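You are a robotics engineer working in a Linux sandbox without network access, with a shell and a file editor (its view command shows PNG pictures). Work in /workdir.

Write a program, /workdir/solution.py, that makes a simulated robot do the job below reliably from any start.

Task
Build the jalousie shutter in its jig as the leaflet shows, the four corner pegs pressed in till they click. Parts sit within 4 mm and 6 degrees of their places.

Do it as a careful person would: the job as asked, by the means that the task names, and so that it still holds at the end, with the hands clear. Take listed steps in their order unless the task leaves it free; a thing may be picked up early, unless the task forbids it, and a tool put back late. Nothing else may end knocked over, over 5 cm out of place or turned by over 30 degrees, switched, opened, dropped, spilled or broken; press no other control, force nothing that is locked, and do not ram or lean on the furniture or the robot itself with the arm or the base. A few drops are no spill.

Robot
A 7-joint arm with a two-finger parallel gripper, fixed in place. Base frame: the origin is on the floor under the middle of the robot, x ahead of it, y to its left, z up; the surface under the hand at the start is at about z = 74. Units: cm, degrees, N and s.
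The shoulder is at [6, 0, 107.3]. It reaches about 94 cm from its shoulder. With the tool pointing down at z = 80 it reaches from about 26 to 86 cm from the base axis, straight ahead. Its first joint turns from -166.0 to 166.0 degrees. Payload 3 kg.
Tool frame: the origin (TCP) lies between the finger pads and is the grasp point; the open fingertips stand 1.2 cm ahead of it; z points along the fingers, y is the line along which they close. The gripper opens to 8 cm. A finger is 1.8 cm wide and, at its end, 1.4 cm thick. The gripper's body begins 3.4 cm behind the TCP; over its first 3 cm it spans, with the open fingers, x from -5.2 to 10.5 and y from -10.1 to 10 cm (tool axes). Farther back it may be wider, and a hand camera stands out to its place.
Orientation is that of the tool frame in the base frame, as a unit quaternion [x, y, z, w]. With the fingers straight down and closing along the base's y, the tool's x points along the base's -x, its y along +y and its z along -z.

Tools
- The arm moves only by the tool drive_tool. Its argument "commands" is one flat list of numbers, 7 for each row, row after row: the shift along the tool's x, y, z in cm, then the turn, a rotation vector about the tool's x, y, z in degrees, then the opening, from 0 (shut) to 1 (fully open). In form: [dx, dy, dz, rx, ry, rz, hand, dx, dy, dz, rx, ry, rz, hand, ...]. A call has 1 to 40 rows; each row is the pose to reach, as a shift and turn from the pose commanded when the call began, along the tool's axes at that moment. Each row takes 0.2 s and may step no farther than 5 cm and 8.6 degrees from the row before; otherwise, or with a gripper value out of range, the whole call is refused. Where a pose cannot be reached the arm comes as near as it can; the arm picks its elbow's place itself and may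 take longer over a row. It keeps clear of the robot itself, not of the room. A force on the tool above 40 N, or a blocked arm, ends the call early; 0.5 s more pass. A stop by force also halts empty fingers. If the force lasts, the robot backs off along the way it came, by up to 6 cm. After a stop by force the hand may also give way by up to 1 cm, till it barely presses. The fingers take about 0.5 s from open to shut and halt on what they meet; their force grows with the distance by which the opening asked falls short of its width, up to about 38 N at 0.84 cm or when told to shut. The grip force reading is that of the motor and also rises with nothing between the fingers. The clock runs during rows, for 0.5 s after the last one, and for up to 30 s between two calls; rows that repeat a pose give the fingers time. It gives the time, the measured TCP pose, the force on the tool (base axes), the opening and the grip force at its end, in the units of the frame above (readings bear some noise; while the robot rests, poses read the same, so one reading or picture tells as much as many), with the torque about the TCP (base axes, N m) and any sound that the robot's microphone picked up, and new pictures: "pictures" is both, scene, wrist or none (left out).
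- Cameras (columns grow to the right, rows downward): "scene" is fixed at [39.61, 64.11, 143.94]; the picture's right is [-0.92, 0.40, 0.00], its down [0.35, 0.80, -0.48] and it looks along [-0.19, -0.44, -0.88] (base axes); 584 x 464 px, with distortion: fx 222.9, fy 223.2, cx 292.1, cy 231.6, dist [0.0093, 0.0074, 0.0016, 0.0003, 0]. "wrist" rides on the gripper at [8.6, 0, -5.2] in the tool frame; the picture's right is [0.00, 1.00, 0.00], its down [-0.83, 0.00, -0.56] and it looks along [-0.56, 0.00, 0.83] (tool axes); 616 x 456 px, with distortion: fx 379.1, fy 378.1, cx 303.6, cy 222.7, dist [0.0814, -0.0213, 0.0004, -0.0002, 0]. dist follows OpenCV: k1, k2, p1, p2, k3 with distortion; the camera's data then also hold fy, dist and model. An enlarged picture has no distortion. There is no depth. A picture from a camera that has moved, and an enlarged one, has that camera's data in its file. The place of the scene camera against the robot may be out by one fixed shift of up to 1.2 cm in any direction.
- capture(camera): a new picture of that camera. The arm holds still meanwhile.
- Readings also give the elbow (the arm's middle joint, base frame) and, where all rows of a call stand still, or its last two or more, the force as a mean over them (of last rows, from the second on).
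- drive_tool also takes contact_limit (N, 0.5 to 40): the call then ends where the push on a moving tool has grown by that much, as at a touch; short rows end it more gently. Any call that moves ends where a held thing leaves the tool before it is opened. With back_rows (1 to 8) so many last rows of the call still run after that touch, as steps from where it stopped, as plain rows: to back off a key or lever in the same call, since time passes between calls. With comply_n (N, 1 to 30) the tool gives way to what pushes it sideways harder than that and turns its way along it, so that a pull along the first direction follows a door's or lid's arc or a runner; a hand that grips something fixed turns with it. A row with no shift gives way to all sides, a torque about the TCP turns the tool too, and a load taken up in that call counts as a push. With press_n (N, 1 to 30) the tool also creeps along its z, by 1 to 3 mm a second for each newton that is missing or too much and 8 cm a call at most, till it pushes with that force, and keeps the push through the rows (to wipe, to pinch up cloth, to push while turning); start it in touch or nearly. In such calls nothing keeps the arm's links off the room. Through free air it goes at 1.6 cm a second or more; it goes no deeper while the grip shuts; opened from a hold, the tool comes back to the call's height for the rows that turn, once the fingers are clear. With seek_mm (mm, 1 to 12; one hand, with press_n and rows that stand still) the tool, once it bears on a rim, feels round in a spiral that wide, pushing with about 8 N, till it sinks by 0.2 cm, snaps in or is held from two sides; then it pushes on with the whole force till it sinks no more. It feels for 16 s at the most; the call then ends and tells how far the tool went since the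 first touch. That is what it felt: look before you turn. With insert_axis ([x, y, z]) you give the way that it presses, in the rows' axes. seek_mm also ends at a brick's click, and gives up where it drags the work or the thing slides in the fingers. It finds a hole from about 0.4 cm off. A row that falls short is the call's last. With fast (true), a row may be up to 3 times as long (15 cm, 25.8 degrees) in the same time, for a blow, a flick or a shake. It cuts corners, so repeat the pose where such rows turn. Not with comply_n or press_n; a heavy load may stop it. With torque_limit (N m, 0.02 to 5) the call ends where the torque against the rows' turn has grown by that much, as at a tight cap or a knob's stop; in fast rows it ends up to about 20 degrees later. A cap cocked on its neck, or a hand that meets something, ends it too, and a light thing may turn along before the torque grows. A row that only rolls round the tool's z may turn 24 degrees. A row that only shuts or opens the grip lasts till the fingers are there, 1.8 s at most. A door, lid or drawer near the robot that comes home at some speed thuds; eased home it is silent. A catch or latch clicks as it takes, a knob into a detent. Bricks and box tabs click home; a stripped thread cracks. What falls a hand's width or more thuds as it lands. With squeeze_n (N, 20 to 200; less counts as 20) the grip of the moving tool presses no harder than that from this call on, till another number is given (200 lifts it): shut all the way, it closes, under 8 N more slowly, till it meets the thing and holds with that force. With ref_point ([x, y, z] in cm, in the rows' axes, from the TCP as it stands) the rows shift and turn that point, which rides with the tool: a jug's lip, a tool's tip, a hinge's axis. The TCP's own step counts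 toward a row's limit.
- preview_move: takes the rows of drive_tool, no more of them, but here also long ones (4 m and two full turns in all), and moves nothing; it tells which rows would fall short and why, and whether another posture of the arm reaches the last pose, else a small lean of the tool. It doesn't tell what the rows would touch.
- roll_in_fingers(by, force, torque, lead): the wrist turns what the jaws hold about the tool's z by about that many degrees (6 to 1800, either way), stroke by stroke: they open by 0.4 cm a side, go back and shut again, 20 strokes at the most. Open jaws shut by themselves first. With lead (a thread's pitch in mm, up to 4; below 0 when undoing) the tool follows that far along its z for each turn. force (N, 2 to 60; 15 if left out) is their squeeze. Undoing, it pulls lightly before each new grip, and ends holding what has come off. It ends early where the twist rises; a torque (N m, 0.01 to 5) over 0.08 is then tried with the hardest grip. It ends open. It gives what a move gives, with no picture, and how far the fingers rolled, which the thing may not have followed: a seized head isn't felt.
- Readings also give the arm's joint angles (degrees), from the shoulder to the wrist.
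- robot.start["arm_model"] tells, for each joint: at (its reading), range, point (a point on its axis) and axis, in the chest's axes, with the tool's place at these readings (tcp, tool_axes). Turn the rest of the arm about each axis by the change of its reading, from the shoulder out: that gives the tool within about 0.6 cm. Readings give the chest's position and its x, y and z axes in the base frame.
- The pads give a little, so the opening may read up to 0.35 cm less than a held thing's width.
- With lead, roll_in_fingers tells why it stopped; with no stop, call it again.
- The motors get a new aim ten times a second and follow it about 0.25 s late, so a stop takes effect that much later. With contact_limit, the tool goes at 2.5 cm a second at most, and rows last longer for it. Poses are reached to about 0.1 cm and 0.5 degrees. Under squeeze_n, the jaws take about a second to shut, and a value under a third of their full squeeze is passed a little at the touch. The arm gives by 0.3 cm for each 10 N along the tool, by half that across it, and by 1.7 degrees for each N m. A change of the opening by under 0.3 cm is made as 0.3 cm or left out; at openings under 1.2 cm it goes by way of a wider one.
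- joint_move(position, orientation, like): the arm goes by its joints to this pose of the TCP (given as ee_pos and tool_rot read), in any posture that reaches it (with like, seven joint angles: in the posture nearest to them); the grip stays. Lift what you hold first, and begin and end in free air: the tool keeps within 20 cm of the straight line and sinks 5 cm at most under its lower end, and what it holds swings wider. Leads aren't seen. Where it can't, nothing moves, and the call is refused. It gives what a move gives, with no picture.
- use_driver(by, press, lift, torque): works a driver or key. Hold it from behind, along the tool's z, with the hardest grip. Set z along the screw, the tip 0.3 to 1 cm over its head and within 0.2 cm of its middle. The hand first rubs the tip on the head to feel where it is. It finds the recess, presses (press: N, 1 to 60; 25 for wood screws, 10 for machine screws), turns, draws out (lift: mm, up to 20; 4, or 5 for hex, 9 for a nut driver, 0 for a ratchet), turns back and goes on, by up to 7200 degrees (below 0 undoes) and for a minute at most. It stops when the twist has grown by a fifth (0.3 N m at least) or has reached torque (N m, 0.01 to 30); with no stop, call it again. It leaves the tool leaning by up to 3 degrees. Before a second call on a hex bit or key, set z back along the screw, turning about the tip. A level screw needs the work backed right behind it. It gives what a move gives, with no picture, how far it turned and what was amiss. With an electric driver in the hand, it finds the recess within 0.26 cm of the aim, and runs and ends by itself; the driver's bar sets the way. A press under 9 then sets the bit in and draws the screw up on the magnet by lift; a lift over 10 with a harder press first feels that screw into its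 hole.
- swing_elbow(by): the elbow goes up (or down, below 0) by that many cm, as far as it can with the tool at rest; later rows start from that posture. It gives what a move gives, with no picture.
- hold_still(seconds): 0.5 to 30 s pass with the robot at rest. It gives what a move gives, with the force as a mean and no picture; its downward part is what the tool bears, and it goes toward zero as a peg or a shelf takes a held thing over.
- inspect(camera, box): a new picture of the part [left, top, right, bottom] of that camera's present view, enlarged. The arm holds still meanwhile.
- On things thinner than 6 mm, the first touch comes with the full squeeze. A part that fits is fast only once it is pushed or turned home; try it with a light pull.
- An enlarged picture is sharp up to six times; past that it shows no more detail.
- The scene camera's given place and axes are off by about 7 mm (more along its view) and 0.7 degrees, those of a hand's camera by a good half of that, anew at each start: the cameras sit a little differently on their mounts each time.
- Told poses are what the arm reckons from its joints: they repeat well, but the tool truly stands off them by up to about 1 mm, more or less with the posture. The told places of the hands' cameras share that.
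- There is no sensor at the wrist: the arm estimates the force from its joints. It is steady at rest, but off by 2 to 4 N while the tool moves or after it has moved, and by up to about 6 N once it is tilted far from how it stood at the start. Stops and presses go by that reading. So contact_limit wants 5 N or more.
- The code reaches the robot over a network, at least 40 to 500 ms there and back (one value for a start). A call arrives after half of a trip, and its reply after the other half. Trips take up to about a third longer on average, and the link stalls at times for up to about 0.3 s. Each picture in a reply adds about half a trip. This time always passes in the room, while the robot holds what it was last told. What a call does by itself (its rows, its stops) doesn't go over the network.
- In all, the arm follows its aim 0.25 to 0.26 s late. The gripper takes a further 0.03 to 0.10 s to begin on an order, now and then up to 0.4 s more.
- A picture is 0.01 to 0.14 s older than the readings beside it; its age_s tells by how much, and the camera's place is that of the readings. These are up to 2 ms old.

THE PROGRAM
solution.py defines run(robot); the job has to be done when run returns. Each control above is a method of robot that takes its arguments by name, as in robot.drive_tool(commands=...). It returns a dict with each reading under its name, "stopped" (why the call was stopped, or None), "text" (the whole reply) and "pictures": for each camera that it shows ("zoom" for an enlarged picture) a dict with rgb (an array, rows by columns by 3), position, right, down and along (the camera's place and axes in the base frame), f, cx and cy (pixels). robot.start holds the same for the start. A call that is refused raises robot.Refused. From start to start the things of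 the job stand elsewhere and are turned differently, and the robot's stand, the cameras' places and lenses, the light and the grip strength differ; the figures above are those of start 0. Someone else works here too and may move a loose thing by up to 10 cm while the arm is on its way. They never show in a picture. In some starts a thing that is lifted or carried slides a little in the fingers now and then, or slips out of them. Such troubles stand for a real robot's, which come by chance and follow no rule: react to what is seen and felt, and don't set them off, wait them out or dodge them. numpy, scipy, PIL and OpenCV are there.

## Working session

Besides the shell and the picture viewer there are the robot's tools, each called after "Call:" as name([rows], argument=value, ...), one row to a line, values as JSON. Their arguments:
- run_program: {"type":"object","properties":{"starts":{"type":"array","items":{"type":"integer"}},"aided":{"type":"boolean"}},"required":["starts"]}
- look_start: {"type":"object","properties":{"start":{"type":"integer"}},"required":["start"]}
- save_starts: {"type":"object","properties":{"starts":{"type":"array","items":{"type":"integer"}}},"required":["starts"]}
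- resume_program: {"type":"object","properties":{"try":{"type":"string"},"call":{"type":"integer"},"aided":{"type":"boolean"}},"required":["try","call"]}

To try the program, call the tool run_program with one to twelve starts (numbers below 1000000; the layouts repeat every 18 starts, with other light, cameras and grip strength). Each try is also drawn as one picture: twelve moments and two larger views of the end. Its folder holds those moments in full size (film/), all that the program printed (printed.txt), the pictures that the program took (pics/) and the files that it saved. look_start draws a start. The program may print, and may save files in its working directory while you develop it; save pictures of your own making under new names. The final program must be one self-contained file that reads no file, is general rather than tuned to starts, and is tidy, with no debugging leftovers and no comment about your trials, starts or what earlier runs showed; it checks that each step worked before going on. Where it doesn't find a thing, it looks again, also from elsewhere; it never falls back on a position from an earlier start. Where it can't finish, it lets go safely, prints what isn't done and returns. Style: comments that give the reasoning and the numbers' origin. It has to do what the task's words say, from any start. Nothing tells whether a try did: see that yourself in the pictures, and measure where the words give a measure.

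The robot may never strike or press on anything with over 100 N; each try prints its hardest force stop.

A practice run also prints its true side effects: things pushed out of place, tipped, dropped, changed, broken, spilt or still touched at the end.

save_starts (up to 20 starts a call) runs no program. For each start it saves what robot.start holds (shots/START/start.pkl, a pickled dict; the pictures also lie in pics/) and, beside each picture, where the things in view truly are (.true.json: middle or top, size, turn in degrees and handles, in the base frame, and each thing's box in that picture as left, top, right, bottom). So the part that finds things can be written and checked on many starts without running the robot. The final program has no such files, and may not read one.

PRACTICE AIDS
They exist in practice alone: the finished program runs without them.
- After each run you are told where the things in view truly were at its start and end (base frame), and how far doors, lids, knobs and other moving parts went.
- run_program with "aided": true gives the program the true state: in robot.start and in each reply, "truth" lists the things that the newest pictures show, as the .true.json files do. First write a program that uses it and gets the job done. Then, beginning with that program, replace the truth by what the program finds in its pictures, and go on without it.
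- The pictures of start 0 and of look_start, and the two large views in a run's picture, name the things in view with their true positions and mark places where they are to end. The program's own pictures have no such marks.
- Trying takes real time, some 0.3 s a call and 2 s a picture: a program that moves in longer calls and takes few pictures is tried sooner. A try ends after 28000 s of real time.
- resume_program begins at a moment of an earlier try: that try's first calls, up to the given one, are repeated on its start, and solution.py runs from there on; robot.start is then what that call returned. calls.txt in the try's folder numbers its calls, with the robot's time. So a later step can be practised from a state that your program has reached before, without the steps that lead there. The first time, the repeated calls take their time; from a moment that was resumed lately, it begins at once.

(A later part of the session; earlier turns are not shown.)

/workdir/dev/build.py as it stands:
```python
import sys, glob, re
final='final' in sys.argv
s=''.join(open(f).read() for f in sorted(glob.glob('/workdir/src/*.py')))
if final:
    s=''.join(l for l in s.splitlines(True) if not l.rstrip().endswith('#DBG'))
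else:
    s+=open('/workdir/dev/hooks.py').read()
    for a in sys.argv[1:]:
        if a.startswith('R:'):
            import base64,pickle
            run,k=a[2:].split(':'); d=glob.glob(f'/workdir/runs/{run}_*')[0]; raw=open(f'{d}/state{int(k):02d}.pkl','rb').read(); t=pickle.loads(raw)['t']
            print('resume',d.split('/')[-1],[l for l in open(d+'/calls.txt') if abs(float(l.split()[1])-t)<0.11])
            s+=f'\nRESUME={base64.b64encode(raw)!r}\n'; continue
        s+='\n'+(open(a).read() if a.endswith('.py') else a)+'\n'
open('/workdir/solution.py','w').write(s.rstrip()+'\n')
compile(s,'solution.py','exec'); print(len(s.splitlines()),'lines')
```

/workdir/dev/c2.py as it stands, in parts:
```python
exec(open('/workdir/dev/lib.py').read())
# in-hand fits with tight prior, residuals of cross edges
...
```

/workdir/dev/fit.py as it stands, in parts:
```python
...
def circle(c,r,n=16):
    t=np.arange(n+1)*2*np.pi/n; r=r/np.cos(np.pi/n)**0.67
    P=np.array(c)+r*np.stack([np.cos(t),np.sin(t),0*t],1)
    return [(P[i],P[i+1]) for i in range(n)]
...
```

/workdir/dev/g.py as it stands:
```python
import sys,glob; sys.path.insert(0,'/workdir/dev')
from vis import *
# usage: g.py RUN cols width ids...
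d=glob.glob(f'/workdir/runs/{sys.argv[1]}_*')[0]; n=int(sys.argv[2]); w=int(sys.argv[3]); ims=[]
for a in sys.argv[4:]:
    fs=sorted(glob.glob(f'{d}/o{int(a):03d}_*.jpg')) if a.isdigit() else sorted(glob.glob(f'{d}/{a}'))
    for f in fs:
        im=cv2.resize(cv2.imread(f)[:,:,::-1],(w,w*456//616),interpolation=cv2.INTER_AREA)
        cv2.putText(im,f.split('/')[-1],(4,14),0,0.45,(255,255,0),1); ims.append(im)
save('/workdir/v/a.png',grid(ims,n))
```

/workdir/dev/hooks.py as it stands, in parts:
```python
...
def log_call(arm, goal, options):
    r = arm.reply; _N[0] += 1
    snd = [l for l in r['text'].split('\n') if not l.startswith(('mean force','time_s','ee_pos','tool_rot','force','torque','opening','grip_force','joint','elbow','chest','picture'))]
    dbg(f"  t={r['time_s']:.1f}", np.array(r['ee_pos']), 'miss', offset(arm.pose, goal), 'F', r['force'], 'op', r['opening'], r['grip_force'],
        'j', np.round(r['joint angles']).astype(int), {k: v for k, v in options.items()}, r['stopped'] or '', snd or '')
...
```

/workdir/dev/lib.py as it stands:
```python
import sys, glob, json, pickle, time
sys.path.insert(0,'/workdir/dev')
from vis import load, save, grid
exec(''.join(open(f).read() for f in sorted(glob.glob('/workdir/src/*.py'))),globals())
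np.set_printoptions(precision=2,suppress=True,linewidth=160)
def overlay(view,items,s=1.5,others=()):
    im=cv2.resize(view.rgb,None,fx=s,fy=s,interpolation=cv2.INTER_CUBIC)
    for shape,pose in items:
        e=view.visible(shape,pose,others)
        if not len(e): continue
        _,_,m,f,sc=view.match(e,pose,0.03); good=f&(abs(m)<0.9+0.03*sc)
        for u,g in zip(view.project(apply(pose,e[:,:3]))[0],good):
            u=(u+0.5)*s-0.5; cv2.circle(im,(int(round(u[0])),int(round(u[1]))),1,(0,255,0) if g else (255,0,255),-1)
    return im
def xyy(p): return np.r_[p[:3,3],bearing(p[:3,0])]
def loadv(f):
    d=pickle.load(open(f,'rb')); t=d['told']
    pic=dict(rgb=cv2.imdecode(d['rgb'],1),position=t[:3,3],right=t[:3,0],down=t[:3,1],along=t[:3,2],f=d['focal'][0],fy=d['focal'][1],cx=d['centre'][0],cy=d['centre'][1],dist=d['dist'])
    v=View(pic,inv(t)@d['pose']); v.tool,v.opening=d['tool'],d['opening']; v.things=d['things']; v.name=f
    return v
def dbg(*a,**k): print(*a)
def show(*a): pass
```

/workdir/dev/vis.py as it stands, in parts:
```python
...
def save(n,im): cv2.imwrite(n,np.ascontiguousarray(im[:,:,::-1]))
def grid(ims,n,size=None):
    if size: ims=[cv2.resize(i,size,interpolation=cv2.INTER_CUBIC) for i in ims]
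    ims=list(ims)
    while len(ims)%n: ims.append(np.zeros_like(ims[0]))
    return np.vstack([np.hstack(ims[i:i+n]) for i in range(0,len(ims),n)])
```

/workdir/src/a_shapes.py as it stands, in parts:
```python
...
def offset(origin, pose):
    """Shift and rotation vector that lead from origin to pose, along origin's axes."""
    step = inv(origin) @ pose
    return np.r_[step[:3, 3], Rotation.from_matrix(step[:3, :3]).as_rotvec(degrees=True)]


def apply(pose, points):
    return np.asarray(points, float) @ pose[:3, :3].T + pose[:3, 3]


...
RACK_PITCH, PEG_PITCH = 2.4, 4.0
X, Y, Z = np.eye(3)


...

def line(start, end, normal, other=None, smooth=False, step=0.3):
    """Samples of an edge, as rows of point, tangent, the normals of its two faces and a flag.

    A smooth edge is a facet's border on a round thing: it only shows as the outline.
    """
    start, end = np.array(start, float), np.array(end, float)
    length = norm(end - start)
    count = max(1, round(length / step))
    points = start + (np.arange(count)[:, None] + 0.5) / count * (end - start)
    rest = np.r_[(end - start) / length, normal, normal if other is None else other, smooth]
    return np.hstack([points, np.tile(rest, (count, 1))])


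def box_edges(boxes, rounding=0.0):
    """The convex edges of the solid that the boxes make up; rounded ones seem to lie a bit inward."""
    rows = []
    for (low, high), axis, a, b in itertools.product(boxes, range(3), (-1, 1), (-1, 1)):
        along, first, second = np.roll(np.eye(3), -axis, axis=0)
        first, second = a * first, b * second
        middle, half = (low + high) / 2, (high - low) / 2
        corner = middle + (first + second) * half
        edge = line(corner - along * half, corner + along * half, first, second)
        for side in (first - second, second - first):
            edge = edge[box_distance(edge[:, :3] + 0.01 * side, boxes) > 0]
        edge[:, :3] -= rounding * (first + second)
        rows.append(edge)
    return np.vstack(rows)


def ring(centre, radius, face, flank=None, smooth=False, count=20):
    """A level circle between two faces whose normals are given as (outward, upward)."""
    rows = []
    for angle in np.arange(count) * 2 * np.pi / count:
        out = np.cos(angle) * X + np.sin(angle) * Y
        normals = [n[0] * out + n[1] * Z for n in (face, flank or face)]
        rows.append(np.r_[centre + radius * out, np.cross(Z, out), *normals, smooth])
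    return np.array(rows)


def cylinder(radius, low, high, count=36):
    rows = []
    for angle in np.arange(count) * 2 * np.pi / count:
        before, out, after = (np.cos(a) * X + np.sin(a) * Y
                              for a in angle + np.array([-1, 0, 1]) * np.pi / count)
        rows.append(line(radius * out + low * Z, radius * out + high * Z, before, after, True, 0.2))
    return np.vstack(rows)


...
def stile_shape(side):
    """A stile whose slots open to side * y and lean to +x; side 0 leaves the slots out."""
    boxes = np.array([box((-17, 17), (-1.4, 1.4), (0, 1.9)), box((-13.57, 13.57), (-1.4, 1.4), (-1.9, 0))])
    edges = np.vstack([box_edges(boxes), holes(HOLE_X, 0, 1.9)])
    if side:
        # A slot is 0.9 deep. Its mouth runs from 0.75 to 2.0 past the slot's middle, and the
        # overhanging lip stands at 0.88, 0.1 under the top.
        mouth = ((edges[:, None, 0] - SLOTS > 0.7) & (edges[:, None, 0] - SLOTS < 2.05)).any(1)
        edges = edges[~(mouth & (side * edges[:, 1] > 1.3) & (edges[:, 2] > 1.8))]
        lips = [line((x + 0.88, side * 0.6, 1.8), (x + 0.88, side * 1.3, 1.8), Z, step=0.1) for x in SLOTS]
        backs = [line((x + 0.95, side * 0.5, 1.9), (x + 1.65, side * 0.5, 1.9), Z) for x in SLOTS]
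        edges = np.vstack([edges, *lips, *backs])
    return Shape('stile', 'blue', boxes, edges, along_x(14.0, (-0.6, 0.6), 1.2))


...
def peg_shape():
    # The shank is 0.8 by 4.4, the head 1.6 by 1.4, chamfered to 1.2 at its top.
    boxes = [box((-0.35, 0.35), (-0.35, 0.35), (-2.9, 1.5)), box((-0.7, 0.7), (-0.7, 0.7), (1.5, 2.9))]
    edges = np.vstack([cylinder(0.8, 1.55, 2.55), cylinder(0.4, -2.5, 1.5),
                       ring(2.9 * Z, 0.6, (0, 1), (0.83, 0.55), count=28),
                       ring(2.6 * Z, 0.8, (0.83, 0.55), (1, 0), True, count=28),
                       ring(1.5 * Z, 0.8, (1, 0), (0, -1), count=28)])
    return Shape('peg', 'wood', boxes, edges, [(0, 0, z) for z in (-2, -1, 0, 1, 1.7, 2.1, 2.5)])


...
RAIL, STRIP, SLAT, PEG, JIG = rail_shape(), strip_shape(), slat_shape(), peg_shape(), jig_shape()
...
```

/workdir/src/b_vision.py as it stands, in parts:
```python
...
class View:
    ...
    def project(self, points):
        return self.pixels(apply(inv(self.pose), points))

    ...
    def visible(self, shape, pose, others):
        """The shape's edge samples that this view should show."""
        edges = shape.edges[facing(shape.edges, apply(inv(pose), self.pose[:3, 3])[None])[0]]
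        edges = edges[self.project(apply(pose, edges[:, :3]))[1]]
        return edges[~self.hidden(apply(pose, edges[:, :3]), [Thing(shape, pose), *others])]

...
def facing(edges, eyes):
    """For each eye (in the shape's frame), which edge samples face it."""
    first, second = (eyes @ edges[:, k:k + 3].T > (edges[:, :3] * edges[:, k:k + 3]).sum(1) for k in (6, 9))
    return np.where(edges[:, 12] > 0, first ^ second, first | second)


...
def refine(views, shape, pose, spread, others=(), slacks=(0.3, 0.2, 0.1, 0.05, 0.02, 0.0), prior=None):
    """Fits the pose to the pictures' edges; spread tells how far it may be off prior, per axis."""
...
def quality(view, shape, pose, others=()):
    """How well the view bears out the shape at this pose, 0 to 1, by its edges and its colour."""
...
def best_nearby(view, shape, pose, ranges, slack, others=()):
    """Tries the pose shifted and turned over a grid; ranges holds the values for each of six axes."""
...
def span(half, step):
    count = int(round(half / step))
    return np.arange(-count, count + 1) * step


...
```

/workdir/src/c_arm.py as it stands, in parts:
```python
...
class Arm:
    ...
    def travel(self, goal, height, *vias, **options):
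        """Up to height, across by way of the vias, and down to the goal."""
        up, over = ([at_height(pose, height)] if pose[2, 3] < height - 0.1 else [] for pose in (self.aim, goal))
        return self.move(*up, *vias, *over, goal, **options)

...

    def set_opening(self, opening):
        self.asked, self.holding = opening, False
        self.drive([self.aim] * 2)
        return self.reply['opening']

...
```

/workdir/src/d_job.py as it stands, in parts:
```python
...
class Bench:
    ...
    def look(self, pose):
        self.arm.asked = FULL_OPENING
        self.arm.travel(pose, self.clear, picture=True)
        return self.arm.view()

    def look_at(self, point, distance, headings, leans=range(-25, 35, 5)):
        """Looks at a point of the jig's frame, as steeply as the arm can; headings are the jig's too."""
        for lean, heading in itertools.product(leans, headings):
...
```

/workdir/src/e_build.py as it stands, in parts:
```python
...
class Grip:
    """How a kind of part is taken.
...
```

View /workdir/v/a.png

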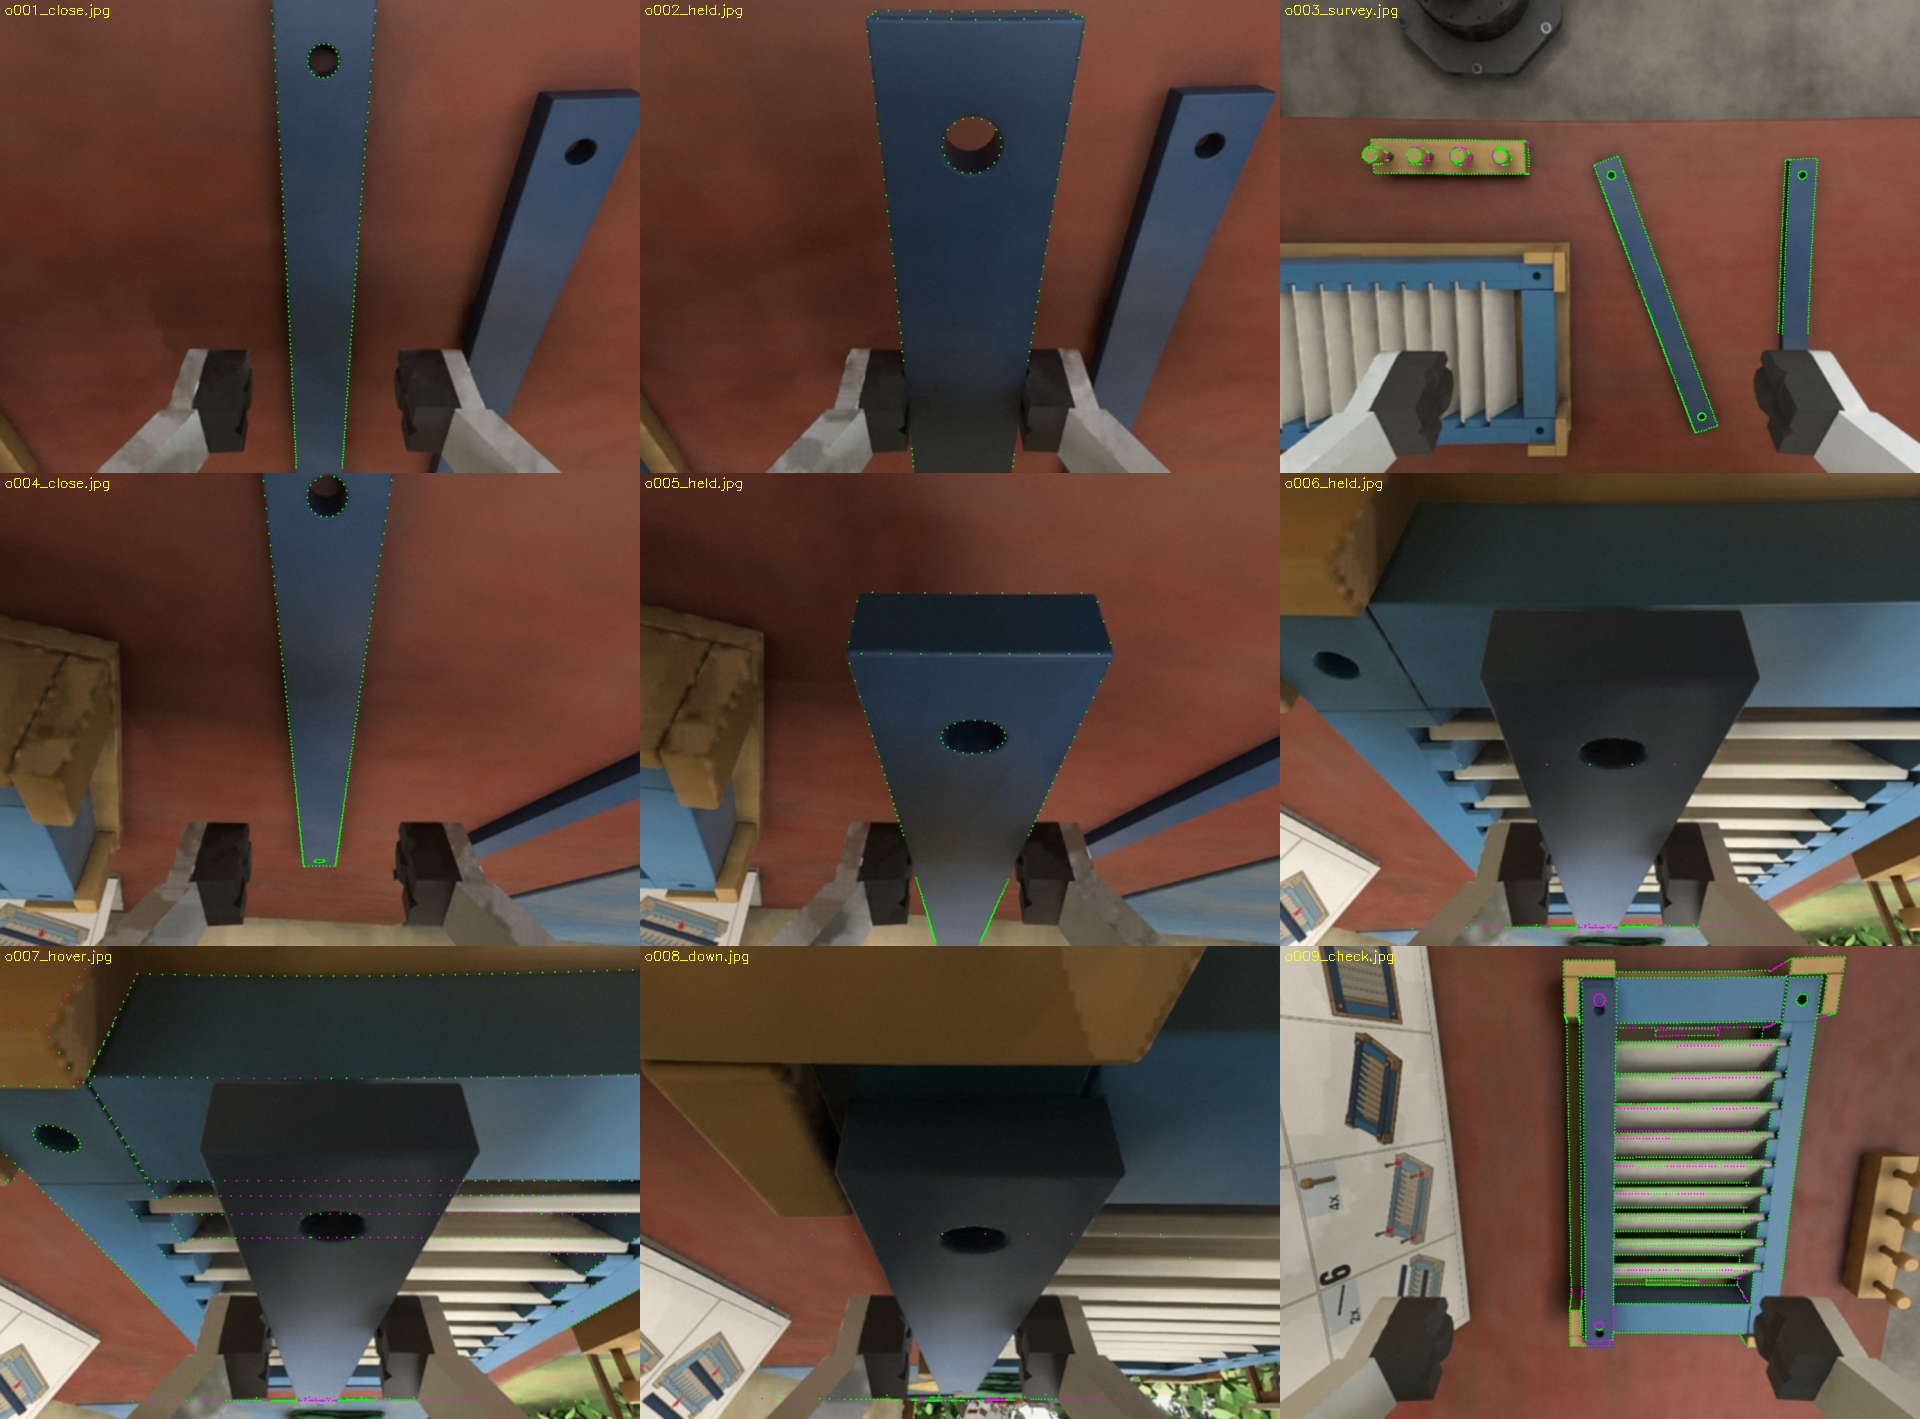

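```bash
cd /workdir; python3 - <<'EOF'
p='src/a_shapes.py'; s=open(p).read()
s=s.replace("def line(start, end, normal, other=None, smooth=False, step=0.3):","def line(start, end, normal, other=None, smooth=False):")
s=s.replace("count = max(1, round(length / step))","count = max(1, round(length / SAMPLE))")
s=s.replace("X, Y, Z = np.eye(3)\n","SAMPLE = 0.1                     # spacing of the points on a wire model's edges\nX, Y, Z = np.eye(3)\n")
s=s.replace("def ring(centre, radius, face, flank=None, smooth=False, count=20):","def ring(centre, radius, face, flank=None, smooth=False):")
s=s.replace("""    rows = []
    for angle in np.arange(count) * 2 * np.pi / count:
        out = np.cos""","""    rows = []
    for angle in np.linspace(0, 2 * np.pi, round(2 * np.pi * radius / SAMPLE), endpoint=False):
        out = np.cos""")
s=s.replace(", before, after, True, 0.2))",", before, after, True))").replace(", Z, step=0.1) for",", Z) for").replace(", count=28)",")")
open(p,'w').write(s)
p='src/b_vision.py'; s=open(p).read()
s=s.replace('''        """The shape's edge samples that this view should show."""
        edges = shape.edges[facing(shape.edges, apply(inv(pose), self.pose[:3, 3])[None])[0]]
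        edges = edges[self.project(apply(pose, edges[:, :3]))[1]]
''','''        """The shape's edge samples that this view should show, about 4 pixels apart or more."""
        edges = shape.edges[facing(shape.edges, apply(inv(pose), self.pose[:3, 3])[None])[0]]
        uv, inside = self.project(apply(pose, edges[:, :3]))
        lengths = norm(self.project(apply(pose, edges[:, :3] + SAMPLE * edges[:, 3:6]))[0] - uv, axis=1)
        edges = edges[np.diff(np.floor(np.cumsum(inside * np.minimum(lengths / 4, 1)) + 0.5), prepend=0) > 0]
''')
open(p,'w').write(s)
EOF
cat > dev/c3.py <<'EOF'
exec(open('/workdir/dev/lib.py').read())
v5=loadv(glob.glob('runs/017*/o005*.pkl')[0]); v=loadv(glob.glob('runs/017*/o006*.pkl')[0])
held=inv(v5.tool)@v5.things[0][1]
ims=[]
for v in (v5,v):
    expected=v.tool@held; shape=STRIP
    t=time.time()
    pose = best_nearby(v, shape, expected, (span(1.2, 0.12), [0], span(1.5, 0.15), [0], span(10, 1), [0]), 0.05)
    print(offset(expected,pose),time.time()-t)
    pose = refine([v], shape, pose, [0.3, 0.1, 0.3, 0.3, 2, 0.3], slacks=(0.15, 0.1, 0.05, 0.02, 0, 0))
    print(offset(expected,pose),quality(v,shape,pose), offset(inv(held),inv(pose)@v.tool))
    ims.append(overlay(v,[(shape,pose)]))
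save('/workdir/v/a.png',grid(ims,2))
EOF
python3 dev/c3.py
```

```text
[ 0.  0.  0. -0. -0. -0.] 0.20015811920166016
[ 0.01  0.    0.   -0.   -0.02  0.  ] 0.7236842105263158 [ 0.01 -0.   -0.    0.    0.02  0.  ]
[ 0.  -0.  -0.6 -0.   3.   0. ] 0.1560983657836914
[-0.01  0.   -0.54 -0.    2.93  0.05] 0.8200084103858011 [ 0.05  0.01 -0.05  0.02 -2.93  0.05]
```

View /workdir/v/a.png

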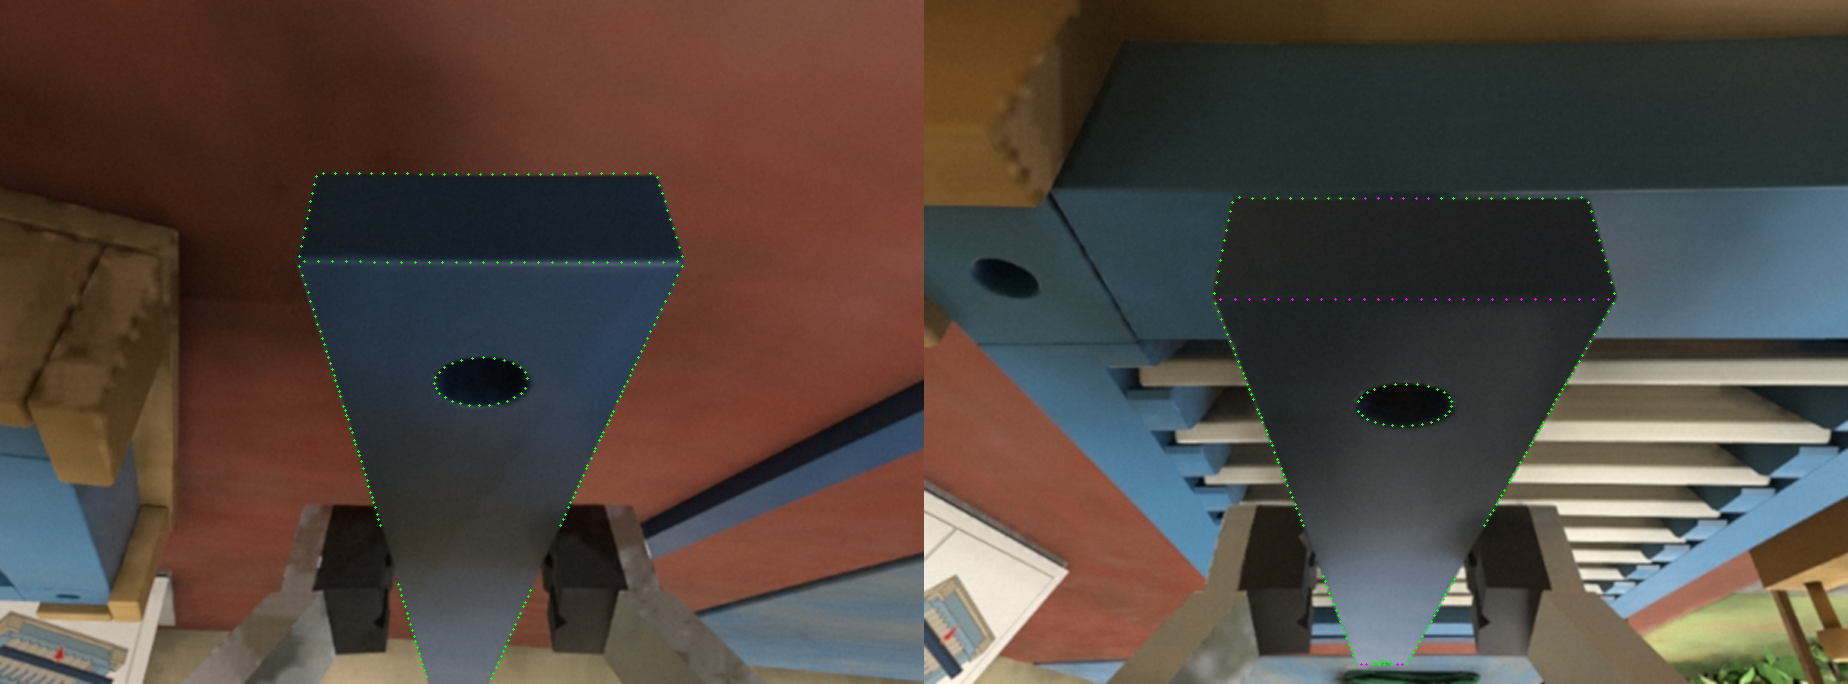

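```bash
cd /workdir; python3 - <<'EOF'
p='src/d_job.py'; s=open(p).read()
s=s.replace("""        self.arm.travel(pose, self.clear, picture=True)
        return self.arm.view()
""","""        self.arm.travel(pose, self.clear, picture=True)
        view = self.arm.view()
        self.arm.straighten()
        return view
""")
open(p,'w').write(s)
p='src/c_arm.py'; s=open(p).read()
s=s.replace("""    def set_opening(self""","""    def straighten(self):
        \"\"\"Puts the elbow back on top; it wanders aside over many moves, and that costs reach.\"\"\"
        if abs(self.reply['joint angles'][2]) > 20:
            self.reply = self.robot.swing_elbow(by=15.0)
            log_call(self, self.aim, {'swing': 1})  #DBG
            self.aim = self.pose

    def set_opening(self""")
open(p,'w').write(s)
EOF
python3 dev/build.py STOP=16 R:016:13
```

```text
resume 016_start0 ['160 455.4 s drive_tool\n']
1234 lines
```

Call:
resume_program(try="016_start0", call=160)

```text
start 0: the program ran to its end; ended at 596 s after 50 calls; force stops 1, the hardest at 40 N; side effects: none; picture: runs/018_start0/film.png
truly, at the start (base frame, cm): short blue rail middle [48.1, 24.7, 75.9], turned 48.0 degrees; slotted blue stile middle [22.6, 67.0, 75.9], turned 39.0 degrees; dark blue cover strip middle [11.3, 76.0, 74.5], turned 46.0 degrees; short blue rail middle [59.2, 26.0, 75.9], turned 34.0 degrees; slotted blue stile middle [17.3, 73.8, 75.9], turned 44.0 degrees; dark blue cover strip middle [7.2, 83.8, 74.5], turned 47.0 degrees; white slat middle [65.4, 46.8, 76.7], turned -41.0 degrees; white slat middle [67.3, 45.2, 76.7], turned -41.0 degrees; white slat middle [69.1, 43.7, 76.7], turned -41.0 degrees; white slat middle [70.9, 42.1, 76.7], turned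 -41.0 degrees; white slat middle [72.7, 40.5, 76.7], turned -41.0 degrees; white slat middle [74.5, 39.0, 76.7], turned -41.0 degrees; white slat middle [76.3, 37.4, 76.7], turned -41.0 degrees; white slat middle [78.1, 35.8, 76.7], turned -41.0 degrees; white slat middle [80.0, 34.2, 76.7], turned -41.0 degrees; corner peg middle [17.5, 49.0, 77.3], turned -45.0 degrees
truly, at the end (base frame, cm): short blue rail middle [30.1, 66.0, 76.8], turned -45.0 degrees; slotted blue stile middle [34.9, 49.0, 76.8], turned -45.0 degrees; dark blue cover strip middle [47.1, 61.2, 79.2], turned 135.0 degrees; short blue rail middle [51.9, 44.4, 76.8], turned -45.0 degrees; slotted blue stile middle [47.1, 61.3, 76.8], turned -45.0 degrees; dark blue cover strip middle [34.9, 49.0, 79.2], turned 135.0 degrees; white slat middle [37.2, 59.0, 76.9], turned -45.0 degrees; white slat middle [44.8, 51.3, 76.9], turned -45.0 degrees; white slat middle [46.7, 49.5, 76.9], turned -45.0 degrees; white slat middle [48.6, 47.5, 76.9], turned -45.0 degrees; white slat middle [35.1, 60.8, 76.9], turned -45.0 degrees; white slat middle [33.2, 62.7, 76.9], turned -45.0 degrees; corner peg middle [17.6, 49.0, 77.3], turned -45.0 degrees; corner peg middle [20.4, 46.2, 77.3], turned -45.0 degrees; corner peg middle [23.2, 43.4, 77.3], turned -45.0 degrees; corner peg middle [33.2, 78.2, 74.6], turned -151.0 degrees
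down [-0.06 -0.01 -0.02  0.05  0.08  0.06] [0.15, -0.04, -0.19]
check cover strip [-0.03 -0.02 -0.07  0.    0.1   0.09] 0.97
mishap a part slipped out of the fingers
in hand cover strip [ 0.01  0.03 -0.01  0.   -0.08 -0.11] 0.69
down [-0.03  0.08 -0.07  0.27  0.07  0.1 ] [0.1, -0.04, 0.0]
check cover strip [-0.05  0.03 -0.12 -0.01 -0.01  0.04] 0.97
in hand peg [-0.58  0.02  0.24 -0.02  2.58 -0.  ] 0.85
in hand peg [ 0.89  0.03 -0.33  0.01 -3.96  0.  ] 0.94
peg 3.6 0.59 [-0.4, -1.9, 8.4]
peg 2.6 1.36 [-2.2, -0.1, 27.8]
peg 1.6 1.65 [-0.8, -0.7, 3.2]
peg 0.8 2.4 [-0.2, -0.6, 3.2]
peg 0.4 2.77 [0.3, 1.2, 3.6]
peg 0.0 3.12 [0.1, -1.3, 5.4]
peg -0.3 3.36 [0.3, 0.1, 4.2]
peg -0.6 3.63 [1.7, 0.9, 6.0]
peg check [ 0.    0.    0.06 -0.    0.   -0.  ] 0.02403846153846154
```

```bash
cd /workdir; cat runs/018_start0/log.txt | cut -c1-260 | grep -v "^  \[" | sed -n '12,200p'; ls runs/018_start0/*.jpg
```

```text
tight [-0.02 -0.   -0.   -0.   -0.    0.03] 0.94
in hand cover strip [-0.02 -0.01  0.07  0.   -0.37 -0.03] 0.93
register [-0.03  0.05 -0.04 -0.01  0.02  0.14]
  t=481.9 [53.24 54.64 83.2 ] miss [ 0.01 -0.06  0.01  0.1   0.18 -0.19] F [0.4, 0.0, -0.8] op 2.69 38.1 j [ 24  55  35  80 -40  58 -65] {}  
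  t=487.5 [53.42 55.11 80.06] miss [ 0.01 -0.03  0.08  0.04  0.16  0.1 ] F [-3.0, 0.1, 0.7] op 2.69 38.2 j [ 22  60  37  79 -40  55 -67] {'contact_limit': 20, 'pictures': 'wrist'}  
down [-0.06 -0.01 -0.02  0.05  0.08  0.06] [0.15, -0.04, -0.19]
  t=489.0 [53.43 55.1  79.95] miss [-0.01 -0.02 -0.05  0.03  0.11  0.07] F [0.3, -0.2, 1.5] op 3.81 0.0 j [ 22  60  37  79 -40  55 -67] {}  
  t=490.6 [53.38 55.14 83.02] miss [ 0.06 -0.02  0.03  0.02  0.08  0.05] F [0.0, 0.2, -0.2] op 3.81 0.1 j [ 21  57  38  80 -38  57 -67] {}  
  t=493.8 [ 49.01  59.44 107.07] miss [ 0.04 -0.01 -0.01 -0.    0.26 -0.07] F [1.3, -1.1, -0.5] op 7.98 0.1 j [ 40  45  35  58 -42  91 -65] {'pictures': 'wrist'}  
  t=495.3 [ 49.04  59.43 107.05] miss [ 0.01  0.01 -0.03  0.12  0.15 -0.13] F [-0.1, 1.2, 0.1] op 7.98 0.0 j [ 45  43  25  58 -36  89 -68] {'swing': 1}  ['out of reach, approached as far as the arm can: row 1']
check cover strip [-0.03 -0.02 -0.07  0.    0.1   0.09] 0.97
=== step 14 cover strip 495.3
plan cover strip [  0.     9.     4.     0.3   46.77 -84.66]
  t=501.5 [ 0.97 77.19 81.72] miss [-0.16  0.14 -0.22  0.02  0.    0.12] F [1.2, -0.6, 1.1] op 3.78 0.0 j [ 82  60  19  65 -24  55  58] {'pictures': 'wrist'}  
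track cover strip [-0.01  0.02  0.02  0.   -0.04 -0.08] 1.0
  t=503.7 [ 0.96 77.41 81.44] miss [ 0.03  0.02  0.09 -0.04 -0.19  0.2 ] F [0.1, 1.1, 0.3] op 3.78 0.1 j [ 82  61  19  64 -24  56  58] {}  
  t=507.9 [ 0.96 77.36 75.38] miss [-0.01  0.05  0.01 -0.04 -0.19  0.2 ] F [0.4, -0.9, -1.4] op 3.78 0.0 j [ 84  68  18  60 -24  52  58] {'contact_limit': 6.0}  
  t=509.3 [ 0.96 77.36 75.37] miss [-0.01  0.04 -0.   -0.07 -0.02  0.14] F [0.6, -0.9, -1.1] op 2.69 38.2 j [ 84  68  17  60 -24  52  58] {}  
  t=511.2 [ 0.9  77.43 81.91] miss [-0.05 -0.04 -0.64  0.01 -0.04  0.05] F [-0.5, -0.7, -0.2] op 0.0 29.2 j [ 83  61  18  64 -23  56  58] {'pictures': 'wrist'} stopped in row 7: the held thing left the tool; the commanded pose is now the measured one ['stopped
mishap a part slipped out of the fingers
  t=514.5 [ -4.44  72.39 106.03] miss [-0.04 -0.01  0.01 -0.23  0.16 -0.01] F [-0.9, 0.4, 1.4] op 8.01 0.2 j [ 82  38  24  68 -15  77  60] {'pictures': 'wrist'}  
  t=516.3 [ -4.44  72.43 106.06] miss [-0.   -0.03  0.03 -0.01  0.05  0.1 ] F [-1.1, 0.8, 0.5] op 8.01 0.0 j [96 36  3 68 -2 76 54] {'swing': 1}  ['out of reach, approached as far as the arm can: row 1']
track cover strip [-0.08  0.15 -0.01 -0.    0.02 -0.06] 0.83
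plan cover strip [  0.     9.     4.     0.3   47.06 -84.66]
  t=520.2 [ 0.7  77.41 81.89] miss [-0.08 -0.01 -0.06  0.06 -0.12  0.  ] F [0.7, 0.0, 0.2] op 3.81 0.1 j [93 59  2 65 -6 54 50] {'pictures': 'wrist'}  
track cover strip [-0.22 -0.01  0.    0.   -0.04  0.01] 0.98
  t=522.2 [ 0.64 77.28 81.41] miss [0.02 0.03 0.06 0.14 0.24 0.1 ] F [-0.2, 0.7, 0.9] op 3.81 0.2 j [93 59  2 66 -6 52 51] {}  
  t=526.4 [ 0.61 77.32 75.41] miss [ 0.02 -0.02  0.05  0.14  0.24  0.1 ] F [0.0, 1.7, -0.9] op 3.81 0.1 j [93 66  2 62 -6 49 51] {'contact_limit': 6.0}  
  t=527.8 [ 0.61 77.36 75.42] miss [ 0.05 -0.04  0.04  0.08 -0.09  0.07] F [0.7, -1.6, 6.5] op 2.73 37.7 j [93 66  2 61 -6 50 51] {}  
  t=530.4 [ 0.66 77.29 82.52] miss [ 0.03  0.04 -0.03  0.02 -0.06  0.1 ] F [-0.4, -0.1, -1.1] op 2.69 38.0 j [93 58  2 66 -6 54 51] {'pictures': 'wrist'}  
tight [ 0.01  0.03 -0.   -0.01 -0.02 -0.1 ] 0.69
in hand cover strip [ 0.01  0.03 -0.01  0.   -0.08 -0.11] 0.69
  t=538.2 [47.64 45.   82.69] miss [ 0.01 -0.09  0.11 -0.18 -0.08 -0.11] F [1.5, 0.8, 1.3] op 2.69 37.7 j [ 29  33  18 113 -10  35 -83] {'pictures': 'wrist'}  
tight [-0.01 -0.    0.    0.01  0.01  0.03] 0.87
in hand cover strip [-0.02 -0.    0.04 -0.   -0.09  0.03] 0.85
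register [-0.01  0.   -0.01 -0.02 -0.12 -0.07]
  t=540.9 [41.69 43.   83.36] miss [-0.   -0.07  0.06  0.11  0.02 -0.09] F [1.0, 1.1, -0.6] op 2.69 37.7 j [ 33  25  16 125 -15  32 -74] {}  
  t=546.5 [41.22 42.86 80.12] miss [ 0.04 -0.08  0.03  0.25  0.17  0.16] F [0.1, 0.2, -1.0] op 2.69 38.1 j [ 30  30  19 125 -12  27 -78] {'contact_limit': 20, 'pictures': 'wrist'}  
down [-0.03  0.08 -0.07  0.27  0.07  0.1 ] [0.1, -0.04, 0.0]
  t=548.0 [41.22 42.85 80.13] miss [ 0.02 -0.06  0.03  0.18  0.12  0.11] F [0.5, -0.2, -1.0] op 3.81 0.1 j [ 30  30  19 125 -12  27 -78] {}  
  t=549.6 [41.27 42.86 83.13] miss [-0.01 -0.    0.02  0.12  0.08  0.08] F [0.4, 1.4, -0.4] op 3.81 0.1 j [ 28  26  21 126 -10  30 -80] {}  
  t=553.0 [ 35.18  48.86 107.15] miss [-0.03 -0.05 -0.06 -0.04 -0.02 -0.04] F [0.6, 0.0, 0.2] op 7.98 0.0 j [ 44  10  24 107 -28  76 -58] {'pictures': 'wrist'}  
  t=554.4 [ 35.18  48.86 107.14] miss [-0.01 -0.03 -0.05 -0.03 -0.02 -0.02] F [0.5, 0.1, 0.2] op 7.98 0.0 j [ 44  10  24 107 -28  76 -58] {'swing': 1}  ['out of reach, approached as far as the arm can: row 1']
check cover strip [-0.05  0.03 -0.12 -0.01 -0.01  0.04] 0.97
=== step 15 peg 554.4
plan peg [  0.     0.     4.     0.3  -71.56 -67.89]
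  t=558.7 [26.05 40.64 82.75] miss [ 0.02 -0.02  0.09  0.1   0.17 -0.19] F [-0.4, 1.1, 1.1] op 2.17 0.0 j [ 39  14  22 147  -3  19 -71] {'pictures': 'wrist'}  
track block [ 0.12 -0.02  0.05 -0.09 -0.03  0.16] 0.95
track peg [ 0.03  0.01 -0.02 -0.   -0.    0.01] 0.77
  t=560.8 [25.94 40.8  82.05] miss [ 0.05 -0.   -0.01 -0.41 -0.11  0.12] F [1.1, 2.4, -1.1] op 2.17 0.0 j [ 40  15  21 147  -6  18 -70] {}  
  t=562.7 [25.89 40.84 80.18] miss [ 0.12 -0.01 -0.02 -0.3  -0.15  0.12] F [1.8, 1.2, 0.1] op 2.17 0.0 j [ 42  18  19 146  -8  15 -68] {'contact_limit': 6.0}  
  t=564.1 [25.97 40.81 80.19] miss [0.01 0.03 0.   0.13 0.12 0.07] F [1.5, 0.8, 0.4] op 1.47 37.4 j [ 41  18  20 146  -8  16 -68] {}  
  t=566.5 [25.95 40.76 86.93] miss [ 0.02 -0.02 -0.03  0.04  0.08  0.1 ] F [1.4, -0.8, -0.5] op 1.47 38.0 j [ 36   6  27 147   2  26 -75] {'pictures': 'wrist'}  
tight [-0.01  0.05  0.    0.05 -0.    0.  ] 0.83
in hand peg [-0.58  0.02  0.24 -0.02  2.58 -0.  ] 0.85
  t=571.6 [35.89 72.6  86.79] miss [ 0.02  0.02 -0.07  0.03 -0.1   0.05] F [0.7, 0.6, 0.9] op 1.47 38.1 j [ 55  59  20  60 -12  61 -64] {'pictures': 'wrist'}  
tight [ 0.  0. -0. -0. -0. -0.] 0.77
in hand peg [ 0.89  0.03 -0.33  0.01 -3.96  0.  ] 0.94
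register [-0.03  0.01 -0.    0.02  0.1   0.04]
  t=573.7 [36.32 72.06 86.13] miss [ 0.04 -0.08  0.03 -0.06  0.33  0.17] F [0.3, 0.6, 0.9] op 1.47 37.7 j [ 56  59  18  60 -14  62 -63] {}  
  t=575.5 [36.35 72.12 85.49] miss [ 0.09 -0.01  0.59 -0.1   0.23  0.03] F [-0.4, -1.9, 8.4] op 1.47 37.7 j [ 56  60  18  59 -15  61 -63] {'contact_limit': 25}  
peg 3.6 0.59 [-0.4, -1.9, 8.4]
  t=577.5 [36.42 72.43 85.25] miss [ 0.3   0.28  1.33 -0.61  0.19  0.19] F [-2.2, -0.1, 27.8] op 1.5 37.9 j [ 57  61  18  58 -15  61 -63] {'contact_limit': 25}  
peg 2.6 1.36 [-2.2, -0.1, 27.8]
  t=579.1 [36.4  72.27 84.54] miss [ 0.21  0.14  1.63 -0.25  0.16  0.03] F [-0.8, -0.7, 3.2] op 1.5 37.8 j [ 56  61  18  59 -15  61 -63] {'contact_limit': 25} stopped in row 5: the force on the tool passed its limit at 40 N (the readings are from after the sto
peg 1.6 1.65 [-0.8, -0.7, 3.2]
  t=581.2 [36.51 72.49 84.48] miss [ 0.33  0.39  2.36 -0.51  0.14 -0.07] F [-0.2, -0.6, 3.2] op 1.5 38.3 j [ 57  62  18  58 -15  61 -63] {'contact_limit': 25} stopped in row 7: the force on the tool changed by as much as was asked; the commanded pose now lies 
peg 0.8 2.4 [-0.2, -0.6, 3.2]
  t=583.3 [36.4  72.41 84.45] miss [ 0.35  0.24  2.74  0.02 -0.07  0.02] F [0.3, 1.2, 3.6] op 1.5 37.4 j [ 57  62  18  57 -15  62 -63] {'contact_limit': 25} stopped in row 6: the force on the tool changed by as much as was asked; the commanded pose now lies on
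peg 0.4 2.77 [0.3, 1.2, 3.6]
  t=585.4 [36.43 72.4  84.4 ] miss [ 0.34  0.25  3.09  0.12 -0.12 -0.08] F [0.1, -1.3, 5.4] op 1.5 38.1 j [ 57  62  18  57 -15  62 -63] {'contact_limit': 25} stopped in row 7: the force on the tool changed by as much as was asked; the commanded pose now lies o
peg 0.0 3.12 [0.1, -1.3, 5.4]
  t=587.6 [36.47 72.49 84.34] miss [ 0.39  0.37  3.32 -0.45 -0.01 -0.07] F [0.3, 0.1, 4.2] op 1.5 38.6 j [ 57  62  18  57 -15  61 -63] {'contact_limit': 25} stopped in row 7: the force on the tool changed by as much as was asked; the commanded pose now lies on
peg -0.3 3.36 [0.3, 0.1, 4.2]
  t=589.7 [36.47 72.49 84.31] miss [ 0.4   0.36  3.59 -0.08 -0.03  0.43] F [1.7, 0.9, 6.0] op 1.5 38.0 j [ 57  62  18  57 -15  62 -63] {'contact_limit': 25} stopped in row 7: the force on the tool changed by as much as was asked; the commanded pose now lies on
peg -0.6 3.63 [1.7, 0.9, 6.0]
  t=591.5 [36.46 72.47 84.29] miss [-0.01 -0.02 -0.02  0.11 -0.04 -0.  ] F [-1.3, 1.0, -0.5] op 3.01 0.0 j [ 57  62  18  57 -15  62 -63] {}  ['stops so far: 1, the hardest at 40 N']
  t=593.1 [36.49 72.39 87.26] miss [-0.08 -0.05 -0.04  0.67  0.22 -0.02] F [-0.9, 0.6, -0.1] op 3.01 0.0 j [ 56  60  19  56 -15  65 -64] {}  ['stops so far: 1, the hardest at 40 N']
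  t=594.8 [38.48 69.92 87.47] miss [-0.03 -0.04 -0.03  0.35 -0.19 -0.47] F [-0.4, 1.4, 0.1] op 7.98 0.1 j [ 49  55  22  68 -10  57 -68] {'pictures': 'wrist'}  ['stops so far: 1, the hardest at 40 N']
  t=596.3 [38.5  69.89 87.49] miss [-0.05 -0.04  0.    0.24  0.12 -0.22] F [0.6, 0.1, 0.2] op 7.98 0.2 j [ 56  53  11  68   1  56 -73] {'swing': 1}  ['out of reach, approached as far as the arm can: row 1', 'stops so far: 1, the hardest at 40 N']
peg check [ 0.    0.    0.06 -0.    0.   -0.  ] 0.02403846153846154
=== step 16 peg 596.3
runs/018_start0/o001_close.jpg
runs/018_start0/o002_held.jpg
runs/018_start0/o003_held.jpg
runs/018_start0/o004_hover.jpg
runs/018_start0/o005_down.jpg
runs/018_start0/o006_check.jpg
runs/018_start0/o007_close.jpg
runs/018_start0/o008_survey.jpg
runs/018_start0/o009_close.jpg
runs/018_start0/o010_held.jpg
runs/018_start0/o011_held.jpg
runs/018_start0/o012_hover.jpg
runs/018_start0/o013_down.jpg
runs/018_start0/o014_check.jpg
runs/018_start0/o015_close.jpg
runs/018_start0/o016_held.jpg
runs/018_start0/o017_held.jpg
runs/018_start0/o018_hover.jpg
runs/018_start0/o019_peg.jpg
```

```bash
cd /workdir; python3 dev/g.py 018 3 640 14 15 16 17 18 19
```

```text
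(no output)
```

View /workdir/v/a.png

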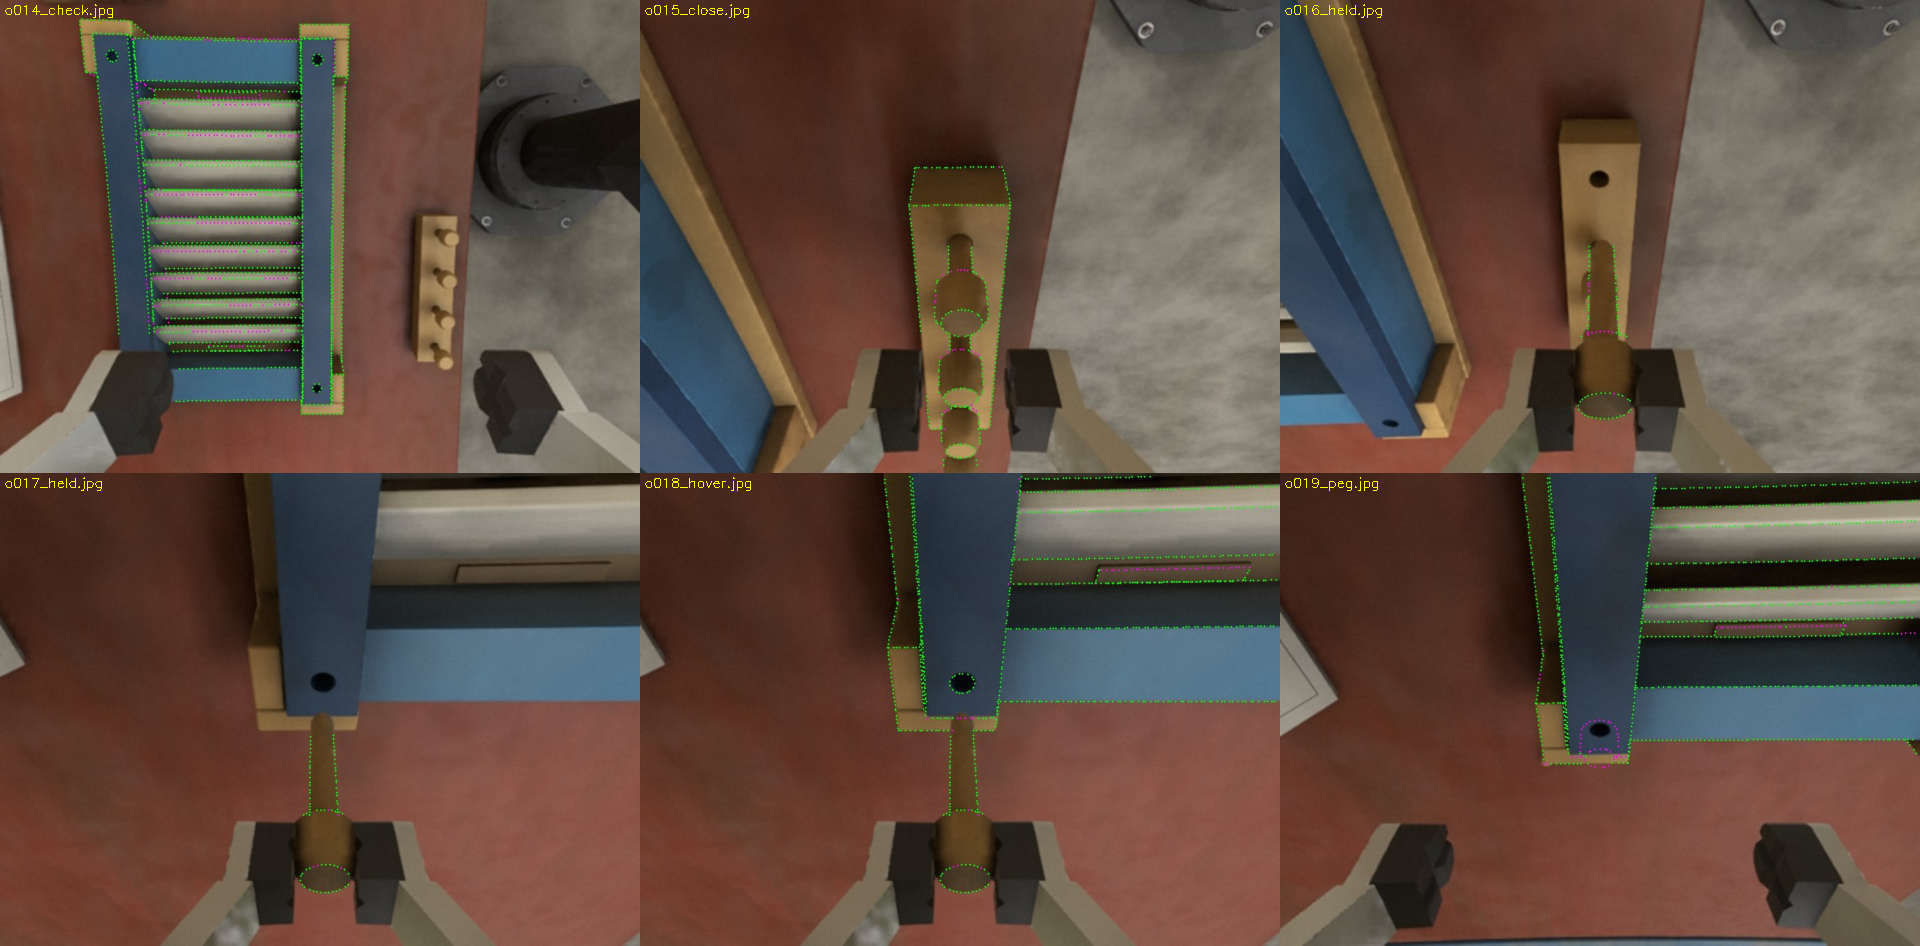

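```bash
cd /workdir; cat > dev/c4.py <<'EOF'
exec(open('/workdir/dev/lib.py').read())
ims=[]
for n in (16,17):
    v=loadv(glob.glob(f'runs/018*/o0{n}*.pkl')[0])
    pose=v.tool@inv(Grip((0,),1.25,0.4).pose(PEG,0,0,4))
    s=6; x0,y0=260,210
    im=cv2.resize(v.rgb[y0:y0+150,x0:x0+100],None,fx=s,fy=s,interpolation=cv2.INTER_CUBIC)
    for r,z,c in ((0.4,-2.5,(0,255,0)),(0.4,-2.9,(255,0,0)),(0.2,-2.9,(255,255,0)),(0.4,-2.0,(0,255,255))):
        a=np.linspace(0,6.28,30); uv=v.project(apply(pose,np.c_[r*np.cos(a),r*np.sin(a),z+0*a]))[0]
        for u in uv: cv2.circle(im,tuple(int(t) for t in (u-(x0,y0)+0.5)*s),1,c,-1)
    ims.append(im)
v=loadv(glob.glob('runs/018*/o017*.pkl')[0]); ims.append(cv2.resize(v.rgb[306:456,220:400],None,fx=6,fy=6,interpolation=cv2.INTER_CUBIC))
im=ims[-1]
for z in (1.2,0,-0.5,-0.8):
    for x in (0.9,-0.9):
        u=v.project(apply(v.tool,[(x,0.74,z)]))[0][0]; p=tuple(int(t) for t in (u-(220,306)+0.5)*6); cv2.circle(im,p,3,(255,0,0),-1); cv2.putText(im,f'{x},{z}',p,0,0.6,(255,255,0),1)
save('/workdir/v/a.png',np.hstack(ims))
EOF
python3 dev/c4.py
```

```text
(no output)
```

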